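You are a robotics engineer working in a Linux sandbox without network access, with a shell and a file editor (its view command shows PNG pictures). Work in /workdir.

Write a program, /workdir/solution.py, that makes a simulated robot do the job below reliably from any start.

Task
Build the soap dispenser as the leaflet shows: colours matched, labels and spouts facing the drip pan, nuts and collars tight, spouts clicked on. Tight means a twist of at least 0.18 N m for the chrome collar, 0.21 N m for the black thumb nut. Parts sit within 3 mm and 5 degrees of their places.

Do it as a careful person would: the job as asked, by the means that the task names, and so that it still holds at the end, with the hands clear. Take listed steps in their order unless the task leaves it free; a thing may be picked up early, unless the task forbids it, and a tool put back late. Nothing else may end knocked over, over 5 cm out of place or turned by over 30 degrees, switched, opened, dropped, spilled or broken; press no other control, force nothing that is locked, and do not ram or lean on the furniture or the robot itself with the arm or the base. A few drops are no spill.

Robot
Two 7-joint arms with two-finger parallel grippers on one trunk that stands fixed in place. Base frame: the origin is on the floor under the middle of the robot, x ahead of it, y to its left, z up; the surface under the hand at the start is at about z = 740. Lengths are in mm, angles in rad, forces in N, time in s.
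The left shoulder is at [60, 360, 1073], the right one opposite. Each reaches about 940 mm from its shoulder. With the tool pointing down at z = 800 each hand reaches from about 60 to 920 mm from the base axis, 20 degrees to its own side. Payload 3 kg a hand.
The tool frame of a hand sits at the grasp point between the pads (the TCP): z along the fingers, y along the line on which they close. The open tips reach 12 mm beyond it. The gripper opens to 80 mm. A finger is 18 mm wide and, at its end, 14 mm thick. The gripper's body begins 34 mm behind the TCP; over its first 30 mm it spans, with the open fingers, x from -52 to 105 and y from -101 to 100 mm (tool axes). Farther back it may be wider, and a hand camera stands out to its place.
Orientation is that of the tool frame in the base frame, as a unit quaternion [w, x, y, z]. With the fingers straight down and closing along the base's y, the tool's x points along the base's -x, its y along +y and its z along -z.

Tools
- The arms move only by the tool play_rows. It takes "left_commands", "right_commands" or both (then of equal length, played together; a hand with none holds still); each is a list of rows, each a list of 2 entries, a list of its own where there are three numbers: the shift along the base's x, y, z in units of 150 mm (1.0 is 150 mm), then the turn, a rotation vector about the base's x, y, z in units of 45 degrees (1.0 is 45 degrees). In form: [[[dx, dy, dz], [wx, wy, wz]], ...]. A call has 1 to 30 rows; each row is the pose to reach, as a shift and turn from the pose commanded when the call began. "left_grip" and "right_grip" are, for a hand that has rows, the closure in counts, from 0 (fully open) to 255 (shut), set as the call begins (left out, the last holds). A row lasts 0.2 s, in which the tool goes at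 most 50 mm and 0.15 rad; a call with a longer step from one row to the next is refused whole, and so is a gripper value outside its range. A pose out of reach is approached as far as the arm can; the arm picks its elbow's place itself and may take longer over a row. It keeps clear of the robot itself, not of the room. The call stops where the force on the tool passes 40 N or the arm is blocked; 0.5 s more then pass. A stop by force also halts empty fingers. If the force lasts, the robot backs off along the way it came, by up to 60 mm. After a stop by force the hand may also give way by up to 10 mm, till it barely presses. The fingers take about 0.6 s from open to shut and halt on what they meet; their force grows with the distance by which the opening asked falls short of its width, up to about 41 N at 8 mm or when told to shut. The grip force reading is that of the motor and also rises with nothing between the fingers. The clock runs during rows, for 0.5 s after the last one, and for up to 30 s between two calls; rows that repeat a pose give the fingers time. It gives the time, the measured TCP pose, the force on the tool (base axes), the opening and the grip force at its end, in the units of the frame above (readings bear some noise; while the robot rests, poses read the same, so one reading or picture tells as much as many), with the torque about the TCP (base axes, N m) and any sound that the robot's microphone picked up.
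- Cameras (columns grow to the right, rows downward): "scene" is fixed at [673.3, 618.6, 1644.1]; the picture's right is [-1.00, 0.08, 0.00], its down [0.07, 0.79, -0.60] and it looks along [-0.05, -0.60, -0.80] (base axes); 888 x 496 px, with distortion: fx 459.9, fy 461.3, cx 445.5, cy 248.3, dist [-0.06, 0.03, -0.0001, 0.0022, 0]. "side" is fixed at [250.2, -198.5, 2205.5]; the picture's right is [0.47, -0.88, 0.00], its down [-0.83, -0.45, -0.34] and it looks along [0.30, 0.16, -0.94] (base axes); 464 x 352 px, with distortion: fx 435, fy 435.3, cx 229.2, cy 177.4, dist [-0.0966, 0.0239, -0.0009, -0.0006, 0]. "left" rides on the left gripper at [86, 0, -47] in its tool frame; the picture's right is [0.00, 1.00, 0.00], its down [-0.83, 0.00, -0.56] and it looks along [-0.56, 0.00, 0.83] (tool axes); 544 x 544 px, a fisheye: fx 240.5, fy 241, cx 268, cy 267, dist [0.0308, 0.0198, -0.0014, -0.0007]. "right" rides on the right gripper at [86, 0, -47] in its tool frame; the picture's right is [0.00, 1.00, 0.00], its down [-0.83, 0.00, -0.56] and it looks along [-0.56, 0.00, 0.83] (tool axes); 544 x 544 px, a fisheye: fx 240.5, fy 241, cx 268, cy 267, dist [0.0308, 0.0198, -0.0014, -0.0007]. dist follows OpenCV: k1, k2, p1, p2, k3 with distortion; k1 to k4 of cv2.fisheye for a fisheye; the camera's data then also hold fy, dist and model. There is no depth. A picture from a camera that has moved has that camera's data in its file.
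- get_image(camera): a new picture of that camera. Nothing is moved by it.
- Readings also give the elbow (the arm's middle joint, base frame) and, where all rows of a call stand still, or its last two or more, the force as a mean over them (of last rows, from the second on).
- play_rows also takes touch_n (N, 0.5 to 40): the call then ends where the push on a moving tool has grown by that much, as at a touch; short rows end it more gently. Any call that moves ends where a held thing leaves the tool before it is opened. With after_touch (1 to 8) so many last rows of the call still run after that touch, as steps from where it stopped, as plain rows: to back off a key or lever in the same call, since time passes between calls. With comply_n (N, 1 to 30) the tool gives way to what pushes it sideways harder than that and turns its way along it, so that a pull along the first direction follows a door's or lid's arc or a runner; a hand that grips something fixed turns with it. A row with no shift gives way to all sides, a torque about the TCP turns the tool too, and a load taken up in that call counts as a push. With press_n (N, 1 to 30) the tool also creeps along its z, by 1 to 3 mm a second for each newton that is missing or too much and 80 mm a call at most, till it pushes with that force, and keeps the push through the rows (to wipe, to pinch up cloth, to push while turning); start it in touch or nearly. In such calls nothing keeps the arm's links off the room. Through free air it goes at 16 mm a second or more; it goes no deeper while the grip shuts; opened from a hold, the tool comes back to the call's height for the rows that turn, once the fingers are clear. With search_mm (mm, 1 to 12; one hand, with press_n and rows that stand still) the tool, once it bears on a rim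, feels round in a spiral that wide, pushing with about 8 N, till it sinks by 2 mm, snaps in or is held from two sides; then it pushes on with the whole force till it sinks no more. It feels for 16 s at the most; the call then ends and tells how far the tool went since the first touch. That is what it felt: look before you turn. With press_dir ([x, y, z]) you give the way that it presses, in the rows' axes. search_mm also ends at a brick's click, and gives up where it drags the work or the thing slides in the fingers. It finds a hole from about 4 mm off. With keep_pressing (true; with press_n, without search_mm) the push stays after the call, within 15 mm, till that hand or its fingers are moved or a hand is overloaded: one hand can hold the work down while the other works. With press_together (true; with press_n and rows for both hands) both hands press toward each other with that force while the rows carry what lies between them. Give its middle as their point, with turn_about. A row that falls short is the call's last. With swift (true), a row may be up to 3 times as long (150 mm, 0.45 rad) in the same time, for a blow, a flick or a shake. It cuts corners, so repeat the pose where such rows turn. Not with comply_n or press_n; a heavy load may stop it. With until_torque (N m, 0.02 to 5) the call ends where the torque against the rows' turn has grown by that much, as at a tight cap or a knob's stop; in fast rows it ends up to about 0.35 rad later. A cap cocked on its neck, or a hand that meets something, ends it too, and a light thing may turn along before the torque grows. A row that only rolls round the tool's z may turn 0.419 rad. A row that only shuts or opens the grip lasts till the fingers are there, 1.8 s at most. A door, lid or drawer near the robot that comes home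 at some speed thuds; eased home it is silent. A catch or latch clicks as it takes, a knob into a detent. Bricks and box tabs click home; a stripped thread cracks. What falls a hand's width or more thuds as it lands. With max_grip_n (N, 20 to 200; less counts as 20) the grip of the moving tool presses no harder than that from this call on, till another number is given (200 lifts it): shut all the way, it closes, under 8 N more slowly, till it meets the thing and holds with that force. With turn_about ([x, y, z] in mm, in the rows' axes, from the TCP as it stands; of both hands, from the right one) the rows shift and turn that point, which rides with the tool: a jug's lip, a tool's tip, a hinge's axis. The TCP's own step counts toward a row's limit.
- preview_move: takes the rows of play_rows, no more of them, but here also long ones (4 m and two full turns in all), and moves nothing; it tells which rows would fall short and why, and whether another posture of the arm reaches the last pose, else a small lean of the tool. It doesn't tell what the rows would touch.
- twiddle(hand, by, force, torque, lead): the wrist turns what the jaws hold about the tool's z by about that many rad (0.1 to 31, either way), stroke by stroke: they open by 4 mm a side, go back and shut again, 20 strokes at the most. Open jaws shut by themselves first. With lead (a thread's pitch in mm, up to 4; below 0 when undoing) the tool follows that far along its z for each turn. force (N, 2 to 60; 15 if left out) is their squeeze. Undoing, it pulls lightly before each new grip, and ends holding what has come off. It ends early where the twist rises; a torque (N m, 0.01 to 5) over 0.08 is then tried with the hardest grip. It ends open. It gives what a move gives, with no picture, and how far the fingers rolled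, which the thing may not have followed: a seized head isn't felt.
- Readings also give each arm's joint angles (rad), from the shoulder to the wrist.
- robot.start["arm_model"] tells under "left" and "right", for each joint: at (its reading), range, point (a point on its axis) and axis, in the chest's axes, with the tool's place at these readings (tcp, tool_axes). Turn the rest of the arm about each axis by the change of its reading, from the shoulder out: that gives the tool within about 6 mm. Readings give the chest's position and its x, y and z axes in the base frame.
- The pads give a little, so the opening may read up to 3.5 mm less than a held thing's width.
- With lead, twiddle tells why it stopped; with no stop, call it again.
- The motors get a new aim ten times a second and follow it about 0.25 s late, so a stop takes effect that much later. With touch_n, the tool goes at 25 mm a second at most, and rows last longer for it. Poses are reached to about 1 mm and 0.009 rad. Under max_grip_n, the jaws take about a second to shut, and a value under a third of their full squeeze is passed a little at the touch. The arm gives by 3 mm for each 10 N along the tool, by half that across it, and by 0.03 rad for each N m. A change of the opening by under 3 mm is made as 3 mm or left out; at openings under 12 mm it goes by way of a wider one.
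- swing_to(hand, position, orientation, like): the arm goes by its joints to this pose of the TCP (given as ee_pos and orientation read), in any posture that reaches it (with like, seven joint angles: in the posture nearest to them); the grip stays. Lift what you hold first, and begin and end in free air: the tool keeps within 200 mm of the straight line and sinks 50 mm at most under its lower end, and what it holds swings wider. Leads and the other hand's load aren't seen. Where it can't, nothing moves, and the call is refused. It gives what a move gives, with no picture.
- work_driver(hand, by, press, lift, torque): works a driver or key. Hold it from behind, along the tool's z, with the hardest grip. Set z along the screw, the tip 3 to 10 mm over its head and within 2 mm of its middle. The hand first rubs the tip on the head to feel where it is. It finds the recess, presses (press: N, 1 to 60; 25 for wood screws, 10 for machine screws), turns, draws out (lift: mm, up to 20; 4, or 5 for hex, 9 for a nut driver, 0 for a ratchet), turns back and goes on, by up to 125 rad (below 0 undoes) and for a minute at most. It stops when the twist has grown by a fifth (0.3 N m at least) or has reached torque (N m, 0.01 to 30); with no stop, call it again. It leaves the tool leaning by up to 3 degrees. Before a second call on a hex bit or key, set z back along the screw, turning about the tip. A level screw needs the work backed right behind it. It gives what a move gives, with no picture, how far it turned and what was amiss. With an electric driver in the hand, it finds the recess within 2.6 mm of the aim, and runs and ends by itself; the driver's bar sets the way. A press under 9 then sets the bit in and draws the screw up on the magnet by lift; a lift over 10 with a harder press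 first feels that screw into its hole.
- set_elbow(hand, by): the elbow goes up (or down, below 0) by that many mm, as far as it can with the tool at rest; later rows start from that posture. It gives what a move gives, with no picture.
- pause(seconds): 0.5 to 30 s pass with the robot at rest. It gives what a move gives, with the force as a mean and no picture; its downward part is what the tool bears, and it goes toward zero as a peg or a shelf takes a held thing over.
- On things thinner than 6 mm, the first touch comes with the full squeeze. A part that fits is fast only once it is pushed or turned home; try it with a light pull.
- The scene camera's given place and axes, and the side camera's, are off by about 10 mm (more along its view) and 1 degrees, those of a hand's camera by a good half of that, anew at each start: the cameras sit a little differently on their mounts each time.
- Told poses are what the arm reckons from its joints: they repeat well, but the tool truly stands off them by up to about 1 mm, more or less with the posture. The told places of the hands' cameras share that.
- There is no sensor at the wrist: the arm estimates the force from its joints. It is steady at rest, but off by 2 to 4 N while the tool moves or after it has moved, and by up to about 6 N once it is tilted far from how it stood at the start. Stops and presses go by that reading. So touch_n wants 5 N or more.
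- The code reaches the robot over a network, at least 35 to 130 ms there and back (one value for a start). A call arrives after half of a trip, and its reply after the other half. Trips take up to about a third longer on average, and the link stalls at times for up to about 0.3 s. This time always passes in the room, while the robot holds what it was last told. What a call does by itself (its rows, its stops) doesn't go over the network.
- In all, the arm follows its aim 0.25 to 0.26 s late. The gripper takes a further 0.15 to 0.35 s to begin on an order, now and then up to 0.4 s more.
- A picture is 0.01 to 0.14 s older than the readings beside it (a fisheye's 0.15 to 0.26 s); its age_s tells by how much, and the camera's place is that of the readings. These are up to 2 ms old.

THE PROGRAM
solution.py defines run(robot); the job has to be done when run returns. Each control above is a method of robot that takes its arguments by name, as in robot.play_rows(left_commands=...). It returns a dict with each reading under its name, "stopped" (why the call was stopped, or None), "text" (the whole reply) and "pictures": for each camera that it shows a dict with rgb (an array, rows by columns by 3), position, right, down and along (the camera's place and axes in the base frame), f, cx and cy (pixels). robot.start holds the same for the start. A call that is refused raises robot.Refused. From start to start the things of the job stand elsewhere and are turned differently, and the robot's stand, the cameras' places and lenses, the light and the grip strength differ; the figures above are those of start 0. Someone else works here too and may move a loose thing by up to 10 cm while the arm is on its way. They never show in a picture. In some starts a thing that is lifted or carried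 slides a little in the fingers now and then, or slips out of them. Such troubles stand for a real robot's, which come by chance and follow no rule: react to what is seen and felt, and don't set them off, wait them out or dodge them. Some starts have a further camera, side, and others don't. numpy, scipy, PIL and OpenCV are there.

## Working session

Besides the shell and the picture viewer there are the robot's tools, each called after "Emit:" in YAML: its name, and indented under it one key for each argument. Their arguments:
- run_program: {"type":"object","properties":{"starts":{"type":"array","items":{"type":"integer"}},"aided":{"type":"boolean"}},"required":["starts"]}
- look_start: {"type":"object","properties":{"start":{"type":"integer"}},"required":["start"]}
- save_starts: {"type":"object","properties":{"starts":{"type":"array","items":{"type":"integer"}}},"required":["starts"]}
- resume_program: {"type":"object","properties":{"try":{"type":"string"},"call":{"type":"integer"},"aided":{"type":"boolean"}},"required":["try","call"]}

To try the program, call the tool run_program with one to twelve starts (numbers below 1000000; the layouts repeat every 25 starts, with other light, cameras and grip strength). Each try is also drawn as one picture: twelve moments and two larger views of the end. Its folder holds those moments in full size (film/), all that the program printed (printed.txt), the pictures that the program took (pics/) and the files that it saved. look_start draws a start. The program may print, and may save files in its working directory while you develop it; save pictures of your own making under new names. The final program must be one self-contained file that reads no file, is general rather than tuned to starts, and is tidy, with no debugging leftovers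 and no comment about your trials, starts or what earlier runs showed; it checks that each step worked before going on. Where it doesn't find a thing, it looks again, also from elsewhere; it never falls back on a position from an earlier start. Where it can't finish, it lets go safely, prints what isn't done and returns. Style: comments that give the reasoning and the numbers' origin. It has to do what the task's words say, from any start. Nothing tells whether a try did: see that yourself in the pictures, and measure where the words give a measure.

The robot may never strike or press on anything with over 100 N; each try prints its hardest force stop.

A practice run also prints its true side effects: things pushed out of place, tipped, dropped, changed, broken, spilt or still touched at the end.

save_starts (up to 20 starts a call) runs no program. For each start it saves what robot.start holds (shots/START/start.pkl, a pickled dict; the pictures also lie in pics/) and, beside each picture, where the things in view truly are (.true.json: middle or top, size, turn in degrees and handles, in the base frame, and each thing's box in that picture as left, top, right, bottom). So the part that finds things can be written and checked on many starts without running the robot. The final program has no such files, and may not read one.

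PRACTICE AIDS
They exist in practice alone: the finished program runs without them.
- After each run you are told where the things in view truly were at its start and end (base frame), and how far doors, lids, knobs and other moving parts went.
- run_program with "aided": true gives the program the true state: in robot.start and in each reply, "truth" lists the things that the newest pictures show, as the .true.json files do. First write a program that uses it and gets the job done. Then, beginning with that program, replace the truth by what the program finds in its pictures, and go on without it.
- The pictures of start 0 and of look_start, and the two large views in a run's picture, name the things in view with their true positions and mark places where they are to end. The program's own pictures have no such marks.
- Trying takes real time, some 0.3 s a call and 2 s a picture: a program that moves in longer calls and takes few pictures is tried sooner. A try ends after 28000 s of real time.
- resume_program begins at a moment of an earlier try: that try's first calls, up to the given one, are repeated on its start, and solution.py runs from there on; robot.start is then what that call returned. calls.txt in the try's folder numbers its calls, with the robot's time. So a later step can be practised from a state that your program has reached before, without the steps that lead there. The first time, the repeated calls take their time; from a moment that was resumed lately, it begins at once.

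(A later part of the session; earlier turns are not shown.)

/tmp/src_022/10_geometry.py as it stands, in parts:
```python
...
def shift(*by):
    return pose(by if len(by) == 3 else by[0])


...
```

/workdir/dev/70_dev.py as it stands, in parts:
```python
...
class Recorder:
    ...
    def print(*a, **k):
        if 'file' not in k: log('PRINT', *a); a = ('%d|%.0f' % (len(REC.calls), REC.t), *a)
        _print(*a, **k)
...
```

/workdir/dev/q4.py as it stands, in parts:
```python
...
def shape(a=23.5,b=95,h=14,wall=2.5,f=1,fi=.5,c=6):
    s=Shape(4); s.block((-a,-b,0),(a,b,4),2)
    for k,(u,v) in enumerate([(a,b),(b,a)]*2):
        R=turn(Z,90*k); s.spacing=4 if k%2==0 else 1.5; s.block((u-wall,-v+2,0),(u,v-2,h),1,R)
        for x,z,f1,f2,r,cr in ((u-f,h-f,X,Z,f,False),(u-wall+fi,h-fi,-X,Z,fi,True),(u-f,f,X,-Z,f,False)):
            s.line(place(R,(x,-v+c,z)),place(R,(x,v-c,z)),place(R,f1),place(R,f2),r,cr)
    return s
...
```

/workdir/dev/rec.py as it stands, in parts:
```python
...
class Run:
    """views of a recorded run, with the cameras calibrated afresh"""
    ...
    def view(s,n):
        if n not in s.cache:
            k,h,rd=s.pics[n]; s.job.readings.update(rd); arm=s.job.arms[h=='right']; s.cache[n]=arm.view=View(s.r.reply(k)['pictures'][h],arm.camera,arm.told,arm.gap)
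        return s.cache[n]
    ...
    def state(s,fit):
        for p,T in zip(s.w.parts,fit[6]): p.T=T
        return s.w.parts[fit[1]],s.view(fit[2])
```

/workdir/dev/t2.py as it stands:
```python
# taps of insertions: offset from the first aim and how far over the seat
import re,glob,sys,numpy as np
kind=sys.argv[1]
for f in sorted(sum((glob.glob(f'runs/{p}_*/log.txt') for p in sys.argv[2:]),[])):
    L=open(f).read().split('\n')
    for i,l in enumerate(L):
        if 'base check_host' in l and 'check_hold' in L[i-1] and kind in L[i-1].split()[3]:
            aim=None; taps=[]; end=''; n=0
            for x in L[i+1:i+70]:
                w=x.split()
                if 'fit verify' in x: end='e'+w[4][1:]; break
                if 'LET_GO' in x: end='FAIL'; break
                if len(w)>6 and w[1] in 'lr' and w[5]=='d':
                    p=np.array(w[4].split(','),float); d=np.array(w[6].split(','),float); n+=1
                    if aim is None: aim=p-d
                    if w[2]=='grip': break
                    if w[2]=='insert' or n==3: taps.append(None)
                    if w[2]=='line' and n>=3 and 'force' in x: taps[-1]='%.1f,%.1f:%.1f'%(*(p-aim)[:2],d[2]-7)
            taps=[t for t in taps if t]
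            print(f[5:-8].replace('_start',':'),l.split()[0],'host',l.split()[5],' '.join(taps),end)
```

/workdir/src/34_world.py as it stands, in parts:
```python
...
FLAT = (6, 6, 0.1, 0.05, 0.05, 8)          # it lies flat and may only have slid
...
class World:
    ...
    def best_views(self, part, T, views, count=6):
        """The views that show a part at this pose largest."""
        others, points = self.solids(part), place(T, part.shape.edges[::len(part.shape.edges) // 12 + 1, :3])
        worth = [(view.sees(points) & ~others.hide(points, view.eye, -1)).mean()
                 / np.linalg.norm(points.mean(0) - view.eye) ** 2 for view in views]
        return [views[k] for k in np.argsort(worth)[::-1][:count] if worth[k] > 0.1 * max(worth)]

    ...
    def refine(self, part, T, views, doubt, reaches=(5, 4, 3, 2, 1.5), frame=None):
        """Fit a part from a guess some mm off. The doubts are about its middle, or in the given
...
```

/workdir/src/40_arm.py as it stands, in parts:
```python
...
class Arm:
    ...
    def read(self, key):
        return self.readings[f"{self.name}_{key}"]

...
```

```bash
cd /workdir && cat src/30_vision.py | sed -n '1,400p'
```

```text
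# --------------------------------------------------------------------------------------------
# Seeing: pictures of the hand cameras, and fitting models to the edges in them.
# --------------------------------------------------------------------------------------------

# Hue (degrees), how far from it still counts, and the least saturation.
HUES = {"teal": (178, 24, 0.16), "orange": (28, 13, 0.36), "green": (128, 27, 0.22), "purple": (272, 35, 0.2)}
TONES = [*HUES, "black"]


def sample(image, uv):
    uv = np.asarray(uv, np.float32)
    return cv2.remap(image, uv[..., 0], uv[..., 1], cv2.INTER_LINEAR)


class Camera:
    """What is learnt about a hand's camera: how it sits on its mount, how far its arm stands off
    the told poses, and its colour cast."""

    def __init__(self):
        self.nominal, self.mount, self.drift, self.whites = None, np.eye(4), np.eye(4), []

    def balance(self, rgb):
        """Scale the colours so that the table, the largest pale thing in view, is a neutral 180."""
        pixels = rgb[::6, ::6].reshape(-1, 3).astype(np.float32)
        pale = pixels[pixels.min(1) > np.percentile(pixels.min(1), 88)]
        if len(self.whites) < 9:                                 # close-ups show too little table
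            self.whites.append(np.median(pale, axis=0))
        return rgb * (180 / np.median(self.whites, axis=0)).astype(np.float32)


class View:
    """One picture of a fisheye camera."""

    def __init__(self, picture, camera, tool, gap):
        # The camera is rigid with the tool, so its place follows from the tool's: the fingers and
        # what they hold then always stand at the same place in the picture.
        if camera.nominal is None:
            axes = Rotation.from_matrix(np.transpose([picture[k] for k in ("right", "down", "along")]))
            camera.nominal = inverse(tool) @ pose(picture["position"], axes.as_matrix())
        self.told, self.camera = tool @ camera.nominal, camera
        self.focal, self.centre = np.array([picture["f"], picture["fy"]]), np.array([picture["cx"], picture["cy"]])
        self.dist = [*picture["dist"][::-1], 1]
        self.tool, self.hand = tool, hand_solids(gap).only(slice(0, 5)).at(tool)
        self.image = cv2.GaussianBlur(camera.balance(picture["rgb"]), (0, 0), 0.6)
        # Most of a picture is smooth, so the median step between pixels is the grain.
        middle = self.image[100:300, 100:440]
        self.grain = max(float(np.median(np.linalg.norm(np.diff(middle, axis=0), axis=-1))), 1.5)
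        hue, saturation, value = cv2.split(cv2.cvtColor(cv2.GaussianBlur(self.image, (0, 0), 0.8), cv2.COLOR_RGB2HSV))
        tones = [np.clip((spread - np.abs(wrap(hue - middle))) / 8 + 0.5, 0, 1)
                 * np.clip((saturation - least) / 0.1 + 0.5, 0, 1) * np.clip(value / 15 - 1, 0, 1)
                 for middle, spread, least in HUES.values()]
        tones.append(np.clip((85 - value) / 25, 0, 1) * np.clip((0.35 - saturation) / 0.1, 0, 1))
        self.tones = {name: (255 * t).astype(np.uint8) for name, t in zip(TONES, tones)}

    def moved(self, tool):
        """The same camera with its open hand at another pose, to tell what it would see there."""
        view = copy.copy(self)
        view.told, view.hand = tool @ self.camera.nominal, hand_solids(80).only(slice(0, 5)).at(tool)
        return view

    @property
    def T(self):
        return self.camera.drift @ self.told @ self.camera.mount

    @property
    def eye(self):
        return self.T[:3, 3]

    def project(self, points):
        c = place(inverse(self.T), points)
        r = np.hypot(c[..., 0], c[..., 1]) + 1e-9
        angle = np.arctan2(r, c[..., 2])
        scale = angle * np.polyval(self.dist, np.minimum(angle, 1.6) ** 2) / r
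        return c[..., :2] * scale[..., None] * self.focal + self.centre

    def rays(self, uv):
        """Sight lines in the camera's own axes."""
        q = (uv - self.centre) / self.focal
        angle = bent = np.linalg.norm(q, axis=-1, keepdims=True) + 1e-12
        for _ in range(6):
            angle = bent / np.polyval(self.dist, angle ** 2)
        return np.concatenate([q * np.sin(angle) / bent, np.cos(angle)], -1)

    def sees(self, points, margin=1.5):
        """Which points lie inside the picture's circle and are not behind the hand."""
        uv = self.project(points)
        size = np.array(self.image.shape[1::-1])
        inside = (np.linalg.norm(uv - self.centre, axis=-1) < 1.18 * self.focal[0]) & ((uv > 5) & (uv < size - 6)).all(-1)
        inside[inside] = ~self.hand.hide(points[inside], self.eye, margin)
        return inside

    def contour(self, shape, T, others):
        """The shape's visible edge points, with their pixels, directions there and outward normals.
        The other solids may hide it; None says that nothing does, not even the hand."""
        points, tangent, outward, outline, _ = shape.contour(T, self.eye)
        keep = np.ones(len(points), bool)
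        if others is not None:
            keep = self.sees(points)
            keep[keep] = ~(shape.solids.at(T) + others).hide(points[keep], self.eye)
        points, uv = points[keep], self.project(points[keep])
        along = self.project(points + 0.3 * tangent[keep]) - uv
        # An edge seen end on has many points in few pixels: they count for less.
        weight = np.minimum(np.linalg.norm(along, axis=1) / 0.3, 1)
        along = unit(along)
        across = np.stack([-along[:, 1], along[:, 0]], 1)
        across[((self.project(points + 0.3 * outward[keep]) - uv) * across).sum(1) < 0] *= -1
        return points, uv, along, across, outline[keep], weight

    def match(self, shape, T, others, reach, tone=None):
        """Look across each model edge for an edge in the picture, within reach (pixels).

        Returns the model points, the planes through the eye and the edges found (as normals in
        the camera's axes), and weights. With a tone, only edges where that tone ends count.
        """
        points, uv, along, across, outline, weight = self.contour(shape, T, others)
        if not len(points):
            return points, points, weight
        steps = np.arange(-reach - 1, reach + 1.01, 0.5)
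        image = self.image if tone is None else self.tones[tone]
        profile = sum(sample(image, uv[:, None] + across[:, None] * steps[:, None] + k * along[:, None])
                      .astype(np.float32) for k in (-1.5, 0, 1.5)) / 3
        fall = profile[:, :-2] - profile[:, 2:]
        slope = np.linalg.norm(fall, axis=-1) / self.grain if tone is None else fall * outline[:, None] / 8
        peak = (slope[:, 1:-1] >= slope[:, 2:]) & (slope[:, 1:-1] > slope[:, :-2]) & (slope[:, 1:-1] > 1.5)
        merit = peak * np.clip(slope[:, 1:-1], 0, 16) ** 0.7 * np.exp(-0.5 * (steps[2:-2] / (0.6 * reach)) ** 2)
        i = np.flatnonzero(peak.any(1))
        j = merit[i].argmax(1) + 1
        before, at, after = slope[i, j - 1], slope[i, j], slope[i, j + 1]
        found = uv[i] + across[i] * (steps[j + 1] + 0.25 * (before - after) / (before - 2 * at + after - 1e-6))[:, None]
        planes = unit(np.cross(self.rays(found), self.rays(found + 0.5 * along[i])))
        return points[i], planes, weight[i] * np.minimum(at / 6, 1)

    def residuals(self, points, planes):
        """Pixels between model points and the edges found, and how these change with a small
        screw motion of the points in the base frame, and of the camera in its own."""
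        local = place(inverse(self.T), points)
        normal = planes * self.focal[0] / np.linalg.norm(local, axis=1, keepdims=True)
        world = normal @ self.T[:3, :3].T
        return (local * normal).sum(1), np.hstack([world, np.cross(points, world)]), -np.hstack([normal, np.cross(local, normal)])

    def evidence(self, shape, T, others, tone=None):
        """How well the picture bears the shape out: (sum of agreement, sum of weights).

        An edge that runs the model's way counts up to +1, one across it -1, so that clutter gives 0.
        """
        points, uv, along, across, outline, weight = self.contour(shape, T, others)
        if not len(points):
            return 0.0, 0.0
        spots = uv[:, None] + across[:, None] * np.array([-0.6, 0, 0.6])[:, None]
        a, b = (((sample(self.image, spots + 0.7 * d[:, None]) - sample(self.image, spots - 0.7 * d[:, None])) ** 2)
                .sum(-1).mean(-1) for d in (across, along))
        agreement = (a - b) / (a + b + (4 * self.grain) ** 2)
        if tone:
            inside = sample(self.tones[tone], uv[:, None] + across[:, None] * np.array([-2.5, -1.2, 2.0])[:, None]) / 255
            agreement *= np.where(outline, inside[:, :2].max(1), inside.max(1))
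        weight = weight * (200 / np.linalg.norm(points - self.eye, axis=1)) ** 2
        return float(agreement @ weight), float(weight.sum())


def robust_step(residual, slopes, weight, prior, offset, scale):
    """The step that best removes the residuals, with outliers set aside and a prior held to."""
    step = np.zeros(len(offset))
    for _ in range(5):
        w = weight / (1 + ((residual + slopes @ step) / scale) ** 2) ** 2
        step = -np.linalg.solve(slopes.T @ (slopes * w[:, None]) + prior, slopes.T @ (w * residual) + prior @ offset)
    return step


def lever(frame):
    """Turns a small screw motion in the frame's axes, about its origin, into one in the base frame."""
    R, p = frame[:3, :3], frame[:3, 3]
    return np.block([[R, np.cross(p, R.T).T], [np.zeros((3, 3)), R]])


def stiffness(doubt):
    """The prior for doubts given in mm and degrees."""
    return np.diag(1 / np.r_[doubt[:3], np.radians(doubt[3:])] ** 2)


def fit(shape, T, views, others, doubt, frame=None, reaches=(5, 4, 3, 2, 1.5), tone=None):
    """Refine a pose. The doubt in it is given along and about the axes of the frame."""
    frame = shift(T[:3, 3]) if frame is None else frame
    moved = np.eye(4)
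    for reach in reaches:
        now = frame @ moved @ inverse(frame) @ T
        rows = []
        for view in views:
            points, planes, weight = view.match(shape, now, others, reach, tone)
            residual, slopes, _ = view.residuals(points, planes)
            rows.append((residual, slopes @ lever(frame), weight))
        moved = screw(robust_step(*map(np.concatenate, zip(*rows)), stiffness(doubt), unscrew(moved), 0.3 * reach)) @ moved
    return frame @ moved @ inverse(frame) @ T


def calibrate(views, things, others, reaches, tone=None, mounts=True):
    """Fit the cameras' mounts and the arms' drifts together with the places of things that lie flat."""
    cameras = list({view.camera: None for view in views})
    n, m = len(things), len(cameras)
    # The task puts a hand's camera about 6 mm and half a degree off, and the tool 1 mm.
    doubts = ([(50, 50, 1e-3, 1e-3, 1e-3, 20)] * n + [(3, 3, 3, 0.3, 0.3, 0.3)] * m
              + [(0.3, 0.3, 0.3, 0.02, 0.02, 0.02)] * m)
    prior = np.diag(np.concatenate([np.diag(stiffness(d)) for d in doubts]))
    middle = shift(things[0].T[:3, 3])
    for reach in reaches:
        rows = []
        for (k, thing), view in itertools.product(enumerate(things), views):
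            points, planes, weight = view.match(thing.shape, thing.T, others(thing), reach, tone)
            residual, by_motion, by_mount = view.residuals(points, planes)
            slopes, c = np.zeros((len(points), n + 2 * m, 6)), cameras.index(view.camera)
            slopes[:, k] = by_motion @ lever(shift(thing.T[:3, 3]))
            slopes[:, n + c], slopes[:, n + m + c] = by_mount * mounts, -by_motion @ lever(middle)
            rows.append((residual, slopes.reshape(-1, 6 * len(doubts)), weight))
        so_far = ([np.zeros(6)] * n + [unscrew(c.mount) * mounts for c in cameras]
                  + [unscrew(inverse(middle) @ c.drift @ middle) for c in cameras])
        steps = robust_step(*map(np.concatenate, zip(*rows)), prior, np.concatenate(so_far), 0.3 * reach)
        steps = [screw(step) for step in steps.reshape(-1, 6)]
        for thing, step in zip(things, steps):
            thing.T = about(thing.T[:3, 3], step) @ thing.T
        for c, camera in enumerate(cameras):
            camera.mount = camera.mount @ steps[n + c]
            camera.drift = about(middle[:3, 3], steps[n + m + c]) @ camera.drift


def centre_on_pads(camera, views):
    """Correct a camera's place by its view of the pads, which the arm's own errors don't touch."""
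    shifts = []
    for view in views:
        if view.camera is camera:
            tool = camera.drift @ view.tool
            seen = fit(pads_shape(), tool, [view], None, (3, 3, 3, 1e-3, 1e-3, 1e-3), reaches=(8, 6, 4, 3, 2))
            shifts.append((tool - seen)[:3, 3] @ view.T[:3, :3])
    camera.mount = camera.mount @ shift(np.median(shifts, axis=0))
```

```bash
cd /workdir && cat > dev/t3.py <<'E'
# pan/grid: fits from hops along their length, at the first approach
exec(open('/workdir/dev/rec.py').read())
import sys
for a in sys.argv[1:]:
    run,name,ty=a.split(':'); R=Run(run); w=R.w
    f=[f for f in R.fits if f[0]=='approach' and w.parts[f[1]].name==name][0]; part,view=R.state(f)
    T0=f[4]; old=w.best_views(part,T0,[R.view(n) for n in range(2,18)])
    ends=copy.copy(part.shape); e=part.shape.edges
    print(a,'est y %.1f'%T0[1,3])
    for views,tag in (([view,*old],'all'),([view],'one')):
        s=''
        for dy in (-6,-4.5,-3,-1.5,0,1.5,3,4.5,6):
            ev,T=w.refine(part,shift(dy*T0[:3,1]*np.sign(T0[1,1]))@T0,views,FLAT,(3,2,1.5))
            s+=' %.1f:%.3f'%(T[1,3]-float(ty),ev)
        print('  ',tag,s)
E
python dev/t3.py 026_start200:pan:-60 026_start201:grid:-406 026_start202:grid:-323 026_start207:pan:-10 026_start208:pan:-3 026_start203:pan:7 026_start203:grid:-326 026_start205:grid:-320 2>&1 | tail -30
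```

```text
026_start200:pan:-60 est y -62.8
   all  -8.8:0.689 -7.2:0.713 -4.1:0.824 -2.8:0.871 -2.8:0.871 -2.1:0.878 -0.1:0.874 2.5:0.811 2.5:0.811
   one  -9.2:0.691 -7.9:0.692 -5.0:0.817 -5.0:0.818 -2.3:0.938 -2.0:0.935 0.8:0.942 0.8:0.942 3.3:0.835
026_start201:grid:-406 est y -406.1
   all  -3.7:0.547 -3.6:0.550 -3.6:0.550 -0.1:0.669 -0.1:0.669 -0.1:0.669 3.5:0.559 3.5:0.559 3.5:0.558
   one  -5.1:0.536 -3.6:0.629 -3.6:0.629 -0.1:0.760 -0.1:0.759 -0.1:0.758 3.5:0.633 3.5:0.632 3.5:0.632
026_start202:grid:-323 est y -322.0
   all  -3.6:0.559 -2.9:0.579 -2.8:0.581 1.0:0.721 1.0:0.722 1.1:0.722 5.0:0.584 5.0:0.584 5.1:0.582
   one  -4.3:0.631 -2.8:0.637 -2.8:0.637 -0.3:0.701 1.1:0.792 1.2:0.790 5.0:0.639 5.0:0.638 5.9:0.576
026_start207:pan:-10 est y -12.9
   all  -9.0:0.733 -7.5:0.758 -4.7:0.864 -2.9:0.909 -2.9:0.909 -2.7:0.910 0.0:0.923 2.4:0.860 2.8:0.856
   one  -8.8:0.768 -8.2:0.764 -5.7:0.873 -3.2:0.955 -3.2:0.955 -2.1:0.934 0.5:0.966 0.6:0.966 3.0:0.870
026_start208:pan:-3 est y -5.2
   all  -8.7:0.709 -5.5:0.823 -5.1:0.830 -3.3:0.897 -2.2:0.898 0.2:0.917 0.2:0.917 2.5:0.838 2.8:0.829
   one  -8.8:0.738 -6.3:0.865 -5.6:0.888 -3.3:0.951 -2.4:0.936 0.0:0.967 0.0:0.966 2.4:0.838 3.8:0.739
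026_start203:pan:7 est y 7.3
   all  -4.6:0.755 -4.3:0.761 -2.1:0.849 -2.0:0.850 0.3:0.912 2.5:0.877 2.5:0.877 4.5:0.815 4.8:0.813
   one  -4.5:0.711 -4.4:0.709 -2.6:0.841 -0.1:0.936 -0.1:0.936 2.3:0.915 2.3:0.915 4.4:0.821 4.4:0.820
026_start203:grid:-326 est y -325.7
   all  -4.0:0.625 -3.9:0.625 -3.9:0.624 0.3:0.704 0.3:0.704 0.3:0.704 4.4:0.570 4.5:0.567 4.5:0.566
   one  -4.6:0.701 -4.6:0.701 -4.4:0.701 -0.2:0.791 -0.2:0.791 -0.2:0.791 3.8:0.647 3.8:0.647 4.5:0.598
026_start205:grid:-320 est y -320.3
   all  -4.4:0.648 -4.4:0.650 -4.3:0.651 -0.3:0.762 -0.3:0.762 -0.3:0.762 3.5:0.620 3.7:0.611 3.8:0.607
   one  -5.7:0.636 -4.3:0.727 -4.3:0.728 -0.2:0.828 -0.3:0.831 -0.3:0.831 3.8:0.645 3.7:0.646 4.7:0.599
```

```bash
cd /workdir && for s in 201 202; do echo == $s; grep 'fit \(verify\|check_host\|measure_hosts\|approach\) \(pan\|grid\)\|  base \|PLAN \(pan\|grid\)\|PRINT' runs/026_start$s/log.txt | head -32 | cut -c1-110; grep -m12 'check_hold grid' runs/026_start$s/log.txt | sed -n '1p;6p;11p' | cut -c1-110; done
```

```text
== 201
42|59 PLAN pan 625.8,-60.1,755.0 t0  left lean 0>0 w2/16 final cost 0.4
46|101   fit approach pan e0.90 d -2.5,0.1,-0.0 r -0.0,-0.0,-0.0  pic 18
52|110   base check_host e0.76 d -0.7,5.1 r0.04 783.0,-54.9 pic 19
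58|116   fit verify pan e0.96 d -0.2,0.8,0.0 r -0.0,0.0,0.1  pic 20
65|137   base confirm e0.74 d 0.2,-0.6 r0.34 783.9,-60.5 pic 23
65|137   fit verify pan e0.76 d -0.1,-1.0,0.4 r 0.1,-0.0,-0.3  pic 23
65|137 PLAN grid 610.8,-406.2,757.9 t0  right lean 0>0 w4/16 final cost 0.5
70|150   fit approach grid e0.67 d 0.3,0.1,-0.1 r -0.0,0.0,0.1  pic 24
76|160   base check_host e0.61 d 0.2,-0.7 r-0.60 784.2,-61.3 pic 25
76|160   fit check_host pan e0.61 d 0.2,0.0,-0.0 r 0.0,-0.0,-0.3  pic 25
133|238   base measure_hosts e0.63 d -0.7,0.5 r-0.01 783.2,-60.1 pic 30
133|238   fit measure_hosts pan e0.83 d 0.1,-0.0,0.1 r 0.0,0.1,0.2  pic 30
133|238 PRINT grid: it does not go in
141|262 PLAN grid 611.5,-406.0,757.9 t0  right lean 0>0 w4/16 final cost 4.5
143|268   fit approach grid e0.67 d 0.0,-0.0,-0.1 r -0.0,0.0,-0.1  pic 34
149|278   base check_host e0.69 d 0.2,-0.2 r0.16 783.4,-60.3 pic 35
149|278   fit check_host pan e0.69 d 0.1,-0.4,-0.0 r 0.0,-0.0,0.2  pic 35
205|350   base measure_hosts e0.71 d 0.4,-0.3 r-0.43 783.6,-60.4 pic 40
205|350   fit measure_hosts pan e0.84 d -0.3,-0.0,-0.9 r 0.2,-0.1,0.2  pic 40
205|350 PRINT grid: it does not go in
213|372 PLAN grid 612.0,-405.6,758.0 t0  right lean 21>21 w4/16 final cost 4.6
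215|379   fit approach grid e0.65 d 0.0,0.0,-0.0 r -0.0,0.0,-0.0  pic 44
221|388   base check_host e0.71 d -0.6,0.2 r0.32 783.0,-60.1 pic 45
221|388   fit check_host pan e0.00 d 0.0,0.0,0.0 r 0.0,0.0,0.0  pic 45
260|434   fit verify grid e0.71 d 0.1,1.1,0.3 r 0.3,-0.0,0.1  pic 46
267|455   base confirm e0.86 d 0.3,-0.0 r0.07 783.9,-60.4 pic 49
267|455   fit verify grid e0.53 d -0.3,1.0,1.3 r -0.3,0.2,0.2  pic 49
267|455 PRINT grid: it is caught on the rim
267|455 PLAN grid 713.1,-60.2,775.2 t1  left lean 1>0 w4/16 final cost 0.5
269|465   fit approach grid e0.57 d 0.0,1.2,-0.0 r -0.0,-0.0,-0.0  pic 50
275|473   base check_host e0.68 d -0.6,0.7 r0.08 783.0,-59.6 pic 51
275|473   fit check_host pan e0.85 d -0.5,-0.6,-0.0 r 0.0,0.0,0.2  pic 51
76|160   fit check_hold grid e0.72 d 0.1,-0.3,0.6 r 0.1,-0.1,0.0  pic 25
119|211   fit check_hold grid e0.57 d -0.2,-0.6,0.6 r -3.1,1.6,-0.1  pic 26
149|278   fit check_hold grid e0.73 d 0.1,-0.4,0.3 r -0.0,-0.0,-0.0  pic 35
== 202
42|58 PLAN pan 600.2,-21.9,755.0 t0  right lean 0>0 w2/16 final cost 0.4
45|94   fit approach pan e0.89 d 0.1,0.2,0.0 r 0.0,-0.0,-0.0  pic 18
51|103   base check_host e0.64 d -0.3,-3.8 r0.91 783.3,-62.5 pic 19
57|110   fit verify pan e0.88 d 0.4,-0.4,0.1 r -0.1,-0.0,-0.0  pic 20
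64|131   base confirm e0.84 d -0.5,0.1 r0.04 783.2,-58.6 pic 23
64|131   fit verify pan e0.86 d 0.3,0.0,-0.2 r -0.1,0.1,-0.1  pic 23
64|131 PLAN grid 666.2,-322.2,758.0 t0  right lean 0>0 w4/16 final cost 0.5
66|139   fit approach grid e0.72 d -0.6,0.2,-0.0 r 0.0,0.0,-2.5  pic 24
73|158 PLAN grid 666.1,-317.9,758.1 t0  right lean 0>0 w4/16 final cost 0.5
75|166   fit approach grid e0.59 d -0.0,-0.2,0.1 r -0.0,0.0,-0.0  pic 28
81|175   base check_host e0.68 d -0.1,0.1 r0.22 783.6,-58.6 pic 29
81|175   fit check_host pan e0.57 d 0.2,-0.1,0.0 r -0.0,0.0,0.1  pic 29
136|247   base measure_hosts e0.72 d -0.8,-0.2 r0.05 782.8,-58.9 pic 34
136|247   fit measure_hosts pan e0.89 d -0.1,-0.0,-0.1 r 0.1,-0.1,0.1  pic 34
136|247 PRINT grid: it does not go in
145|272 PLAN grid 666.3,-317.1,758.1 t0  right lean 0>0 w4/16 final cost 4.5
147|278   fit approach grid e0.59 d 0.1,0.0,-0.0 r -0.0,0.0,-0.0  pic 38
152|287 PRINT grid: it slipped out of the fingers
163|306   base confirm e0.77 d 0.3,0.1 r-0.10 783.2,-58.7 pic 42
171|335 PLAN grid 643.3,-132.4,758.2 t0  left lean 0>0 w4/16 final cost 0.4
174|351   fit approach grid e0.73 d 0.0,0.0,0.1 r -0.0,0.0,-0.0  pic 46
180|359   base check_host e0.87 d 0.8,0.2 r-0.19 783.6,-58.7 pic 47
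180|359   fit check_host pan e0.87 d 0.9,0.4,0.0 r 0.0,0.0,0.1  pic 47
189|370   fit verify grid e0.69 d -1.4,-0.7,0.2 r -0.1,0.0,-0.2  pic 48
197|393   base confirm e0.86 d -0.6,-1.0 r-0.33 782.3,-59.9 pic 51
197|393   fit verify grid e0.68 d -0.9,-0.1,0.6 r -0.1,0.1,0.2  pic 51
211|430   base check_host e0.72 d 0.6,0.0 r-0.11 782.9,-59.8 pic 54
229|464   base confirm e0.70 d -0.1,-0.1 r0.00 782.1,-60.0 pic 58
241|491   base check_host e0.64 d 0.5,0.9 r-0.33 782.8,-59.0 pic 61
257|528   base confirm e0.70 d -0.1,0.1 r-0.02 782.2,-59.8 pic 65
265|544   base check_host e0.60 d 0.1,0.3 r0.04 782.4,-59.6 pic 67
284|600   base confirm e0.57 d -0.2,-0.4 r-0.11 782.0,-60.3 pic 71
81|175   fit check_hold grid e0.48 d 0.1,-0.0,0.2 r -0.0,-0.1,0.0  pic 29
124|225   fit check_hold grid e0.55 d 0.1,-0.2,-3.6 r -1.1,0.1,0.0  pic 30
180|359   fit check_hold grid e0.77 d 0.0,0.1,1.1 r -0.2,-0.0,-0.0  pic 47
```

```bash
cd /workdir && python dev/t2.py flask 022 026 | awk 'NF>6 || /FAIL/'; grep -h 'check_hold .flask' runs/026_start201/log.txt | awk '{print $1,$4,$5,$7,$9}' | awk '{if($1!=p)n=0; p=$1; if(n++<3) print}' | tail -21 ; grep 'PLAN .flask' runs/026_start20[14]/log.txt | cut -c10-130; for c in begin approach confirm; do echo -n "$c: "; grep -h "fit $c .tile" runs/02[126]_*/log.txt | awk '{print substr($5,2)}' | sort -n | awk '$1>0.2{a[++n]=$1} END{print n, a[1],a[2],a[3],a[4],a[5],a[6],a[7],a[8],a[int(n*.1)+1],a[int(n/2)+1],a[n]}'; done
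```

```text
022:0 203|407 host -0.4,0.1 0.1,-0.3:14.1 -0.5,0.1:13.7 -0.1,-1.1:13.9 -0.2,0.0:13.9 0.5,-0.4:13.9 0.2,0.4:13.8 0.7,0.2:13.8 -1.5,-0.5:0.9 
022:10 236|494 host -0.2,-0.2 -0.2,-0.4:14.7 -0.4,0.2:14.7 -0.5,0.0:14.7 0.0,-0.7:15.0 1.0,-0.5:14.8 0.8,0.3:14.6 -0.5,0.4:14.5 -1.6,-0.3:14.8 -0.9,-1.9:15.0 2.1,-1.2:15.1 1.9,0.6:14.8 0.8,1.8:14.9 -2.1,0.8:15.0 FAIL
022:10 318|626 host -0.1,-0.3 0.4,0.0:13.0 -1.0,-0.1:13.1 -0.7,-0.4:13.4 0.3,-1.3:13.1 0.7,-0.2:13.1 0.5,0.2:13.0 0.0,1.2:13.1 -1.8,-0.7:13.5 -0.2,-1.7:13.2 1.6,-1.0:13.2 2.1,-0.4:13.4 0.3,1.8:13.1 -1.3,1.5:13.5 FAIL
022:12 690|1362 host -0.3,0.3 0.4,-0.5:17.2 -0.6,0.5:17.1 0.3,-0.1:17.4 0.4,-1.2:17.2 0.8,0.0:16.7 1.0,0.0:16.9 -1.1,1.5:20.0 -2.0,-1.2:20.7 0.0,-1.8:19.9 1.9,-1.1:16.5 2.2,0.3:19.4 0.0,2.4:20.4 -1.7,1.1:20.1 FAIL
022:18 158|306 host -0.7,0.1 0.2,-0.3:13.7 -0.8,-0.5:13.4 -0.4,0.4:13.0 0.3,-1.1:13.0 0.6,-1.0:0.1 
022:22 199|400 host -0.2,0.4 -0.1,-0.5:13.1 -0.9,0.4:13.1 -0.4,-0.7:13.0 -0.1,-0.9:12.8 0.4,-0.3:12.7 0.0,0.5:12.8 0.2,0.6:13.0 -1.1,-0.6:13.3 0.2,-1.3:13.0 0.5,-1.1:12.9 0.7,-0.7:12.7 0.3,0.8:13.0 -1.1,0.4:12.9 FAIL
026:201 425|745 host -0.2,0.7 0.6,-0.2:15.4 -1.0,-0.2:15.7 -0.3,0.1:15.2 0.5,-2.2:14.9 0.8,-0.4:2.0 
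026:201 452|785 host 0.1,0.6 0.3,0.0:16.3 -0.5,-0.1:16.7 -0.2,-0.6:16.2 0.8,-1.5:15.9 0.4,-1.0:15.9 0.3,1.2:15.5 -0.8,0.6:15.5 -1.0,0.0:15.3 0.5,-2.7:14.7 1.3,-1.8:14.6 0.9,0.6:14.6 -0.4,2.3:14.2 -1.5,1.9:14.0 FAIL
026:201 528|914 host -0.1,0.4 1.1,0.2:17.4 -1.2,-0.5:19.0 -0.6,0.3:17.4 0.4,-0.7:17.5 1.3,-1.0:17.2 0.6,0.0:17.1 -0.7,0.7:16.8 -1.2,-0.3:16.4 -0.1,-1.2:16.2 2.0,-0.5:15.7 2.1,-0.9:15.9 0.0,0.9:15.8 -1.9,1.4:15.5 FAIL
026:201 606|1042 host -0.1,0.5 0.2,-0.8:15.3 -0.1,0.2:14.9 -0.2,-1.0:14.1 -0.5,-0.9:13.6 0.9,-0.1:1.1 
026:202 413|904 host -0.1,0.3 0.2,0.0:15.1 -1.0,0.0:13.6 -0.2,-0.3:1.6 
026:204 352|784 host -0.8,0.8 0.4,0.2:15.5 -0.8,-0.1:16.5 -1.1,-0.3:15.9 1.0,-1.0:15.3 0.8,-0.9:15.5 0.7,0.2:15.2 -0.4,0.6:15.6 -1.6,0.1:15.3 -0.6,-1.0:15.1 2.2,-0.9:14.5 1.5,-0.6:14.6 1.1,0.9:15.2 -2.3,1.4:14.8 FAIL
026:207 268|588 host -0.4,-0.3 0.1,-0.3:14.1 -0.7,0.1:14.3 -0.7,-0.9:14.3 0.3,-0.6:14.6 0.2,-0.3:14.9 1.2,0.6:1.6 
026:208 225|469 host 0.3,0.2 0.0,-0.7:14.3 -0.7,0.3:14.4 -0.2,-0.1:13.9 0.4,-0.9:14.3 0.2,0.0:1.0 
410|717 gflask e0.50 -0.0,-0.4,1.3 -0.2,0.0,-0.2
410|717 gflask e0.25 -0.2,-0.7,1.8 -0.5,-0.0,-8.8
410|717 gflask e0.28 1.2,-0.0,5.0 -0.1,-1.1,-2.9
425|745 oflask e0.43 0.2,-0.3,-0.4 -0.2,0.1,-0.0
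425|745 oflask e0.43 0.2,-0.3,3.6 -0.2,0.1,-0.0
425|745 oflask e0.22 -0.3,-0.3,5.3 -0.2,0.3,9.0
452|785 pflask e0.49 -0.3,0.5,0.2 0.3,0.3,0.1
452|785 pflask e0.29 0.9,-0.2,2.3 -0.4,-0.9,3.1
452|785 pflask e0.24 1.2,-0.7,4.1 -0.7,-1.2,6.0
495|841 pflask e0.59 1.0,-0.5,0.7 -0.5,-1.1,0.0
495|841 pflask e0.46 1.5,-0.9,3.3 -0.7,-1.4,2.8
495|841 pflask e0.25 0.8,-0.5,-0.9 -0.4,-0.7,-0.1
528|914 pflask e0.59 0.3,-0.1,1.2 -0.1,-0.3,-6.0
528|914 pflask e0.25 -1.4,-0.6,3.0 -0.2,1.5,-8.7
528|914 pflask e0.23 2.6,-0.6,2.8 -0.5,-2.5,-3.0
574|973 pflask e0.60 1.8,0.2,0.2 0.3,-2.2,3.1
574|973 pflask e0.48 2.9,-0.7,3.5 0.2,-3.1,-2.8
574|973 pflask e0.31 3.1,-0.7,4.2 0.2,-3.0,-2.8
606|1042 pflask e0.51 -0.4,-0.2,0.6 -0.1,0.2,8.9
606|1042 pflask e0.21 -0.0,0.1,2.0 0.2,0.1,3.1
606|1042 pflask e0.14 1.3,-2.1,-0.9 -2.0,-1.2,-2.9
start201/log.txt:401|696 PLAN gflask 853.5,220.0,803.5 t0  left lean 7>7 w24/44 final cost 2.4
start201/log.txt:416|726 PLAN oflask 717.8,363.1,795.6 t0  left lean 14>14 w24/44 final cost 4.2
start201/log.txt:444|770 PLAN pflask 794.3,146.0,803.7 t0  left lean 28>28 w24/44 final cost 6.7
start201/log.txt:520|895 PLAN pflask 795.3,145.2,803.5 t0  left lean 28>28 w24/44 final cost 6.8
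start201/log.txt:598|1026 PLAN pflask 793.6,145.4,803.7 t0  left lean 28>28 w24/44 final cost 7.0
start204/log.txt:343|764 PLAN gflask 861.6,159.2,803.6 t0  left lean 7>7 w24/44 final cost 3.0
start204/log.txt:417|884 PLAN gflask 863.1,159.1,803.7 t0  left lean 7>7 w24/44 final cost 3.3
start204/log.txt:431|910 PLAN oflask 807.1,286.7,803.9 t0  left lean 14>14 w24/44 final cost 3.9
start204/log.txt:452|950 PLAN pflask 933.3,232.6,799.9 t10 aside left lean 33>42 w24/44 to 635.0,17.9 cost 15.6
start204/log.txt:464|976 PLAN pflask 634.9,18.0,803.5 t0  right lean 0>0 w48/64 final cost 0.4
begin: 99 0.34 0.40 0.41 0.42 0.43 0.44 0.46 0.47 0.49 0.61 0.78
approach: 100 0.23 0.42 0.45 0.48 0.48 0.51 0.52 0.53 0.55 0.66 0.86
confirm: 120 0.38 0.39 0.47 0.49 0.52 0.58 0.58 0.59 0.62 0.73 0.88
```

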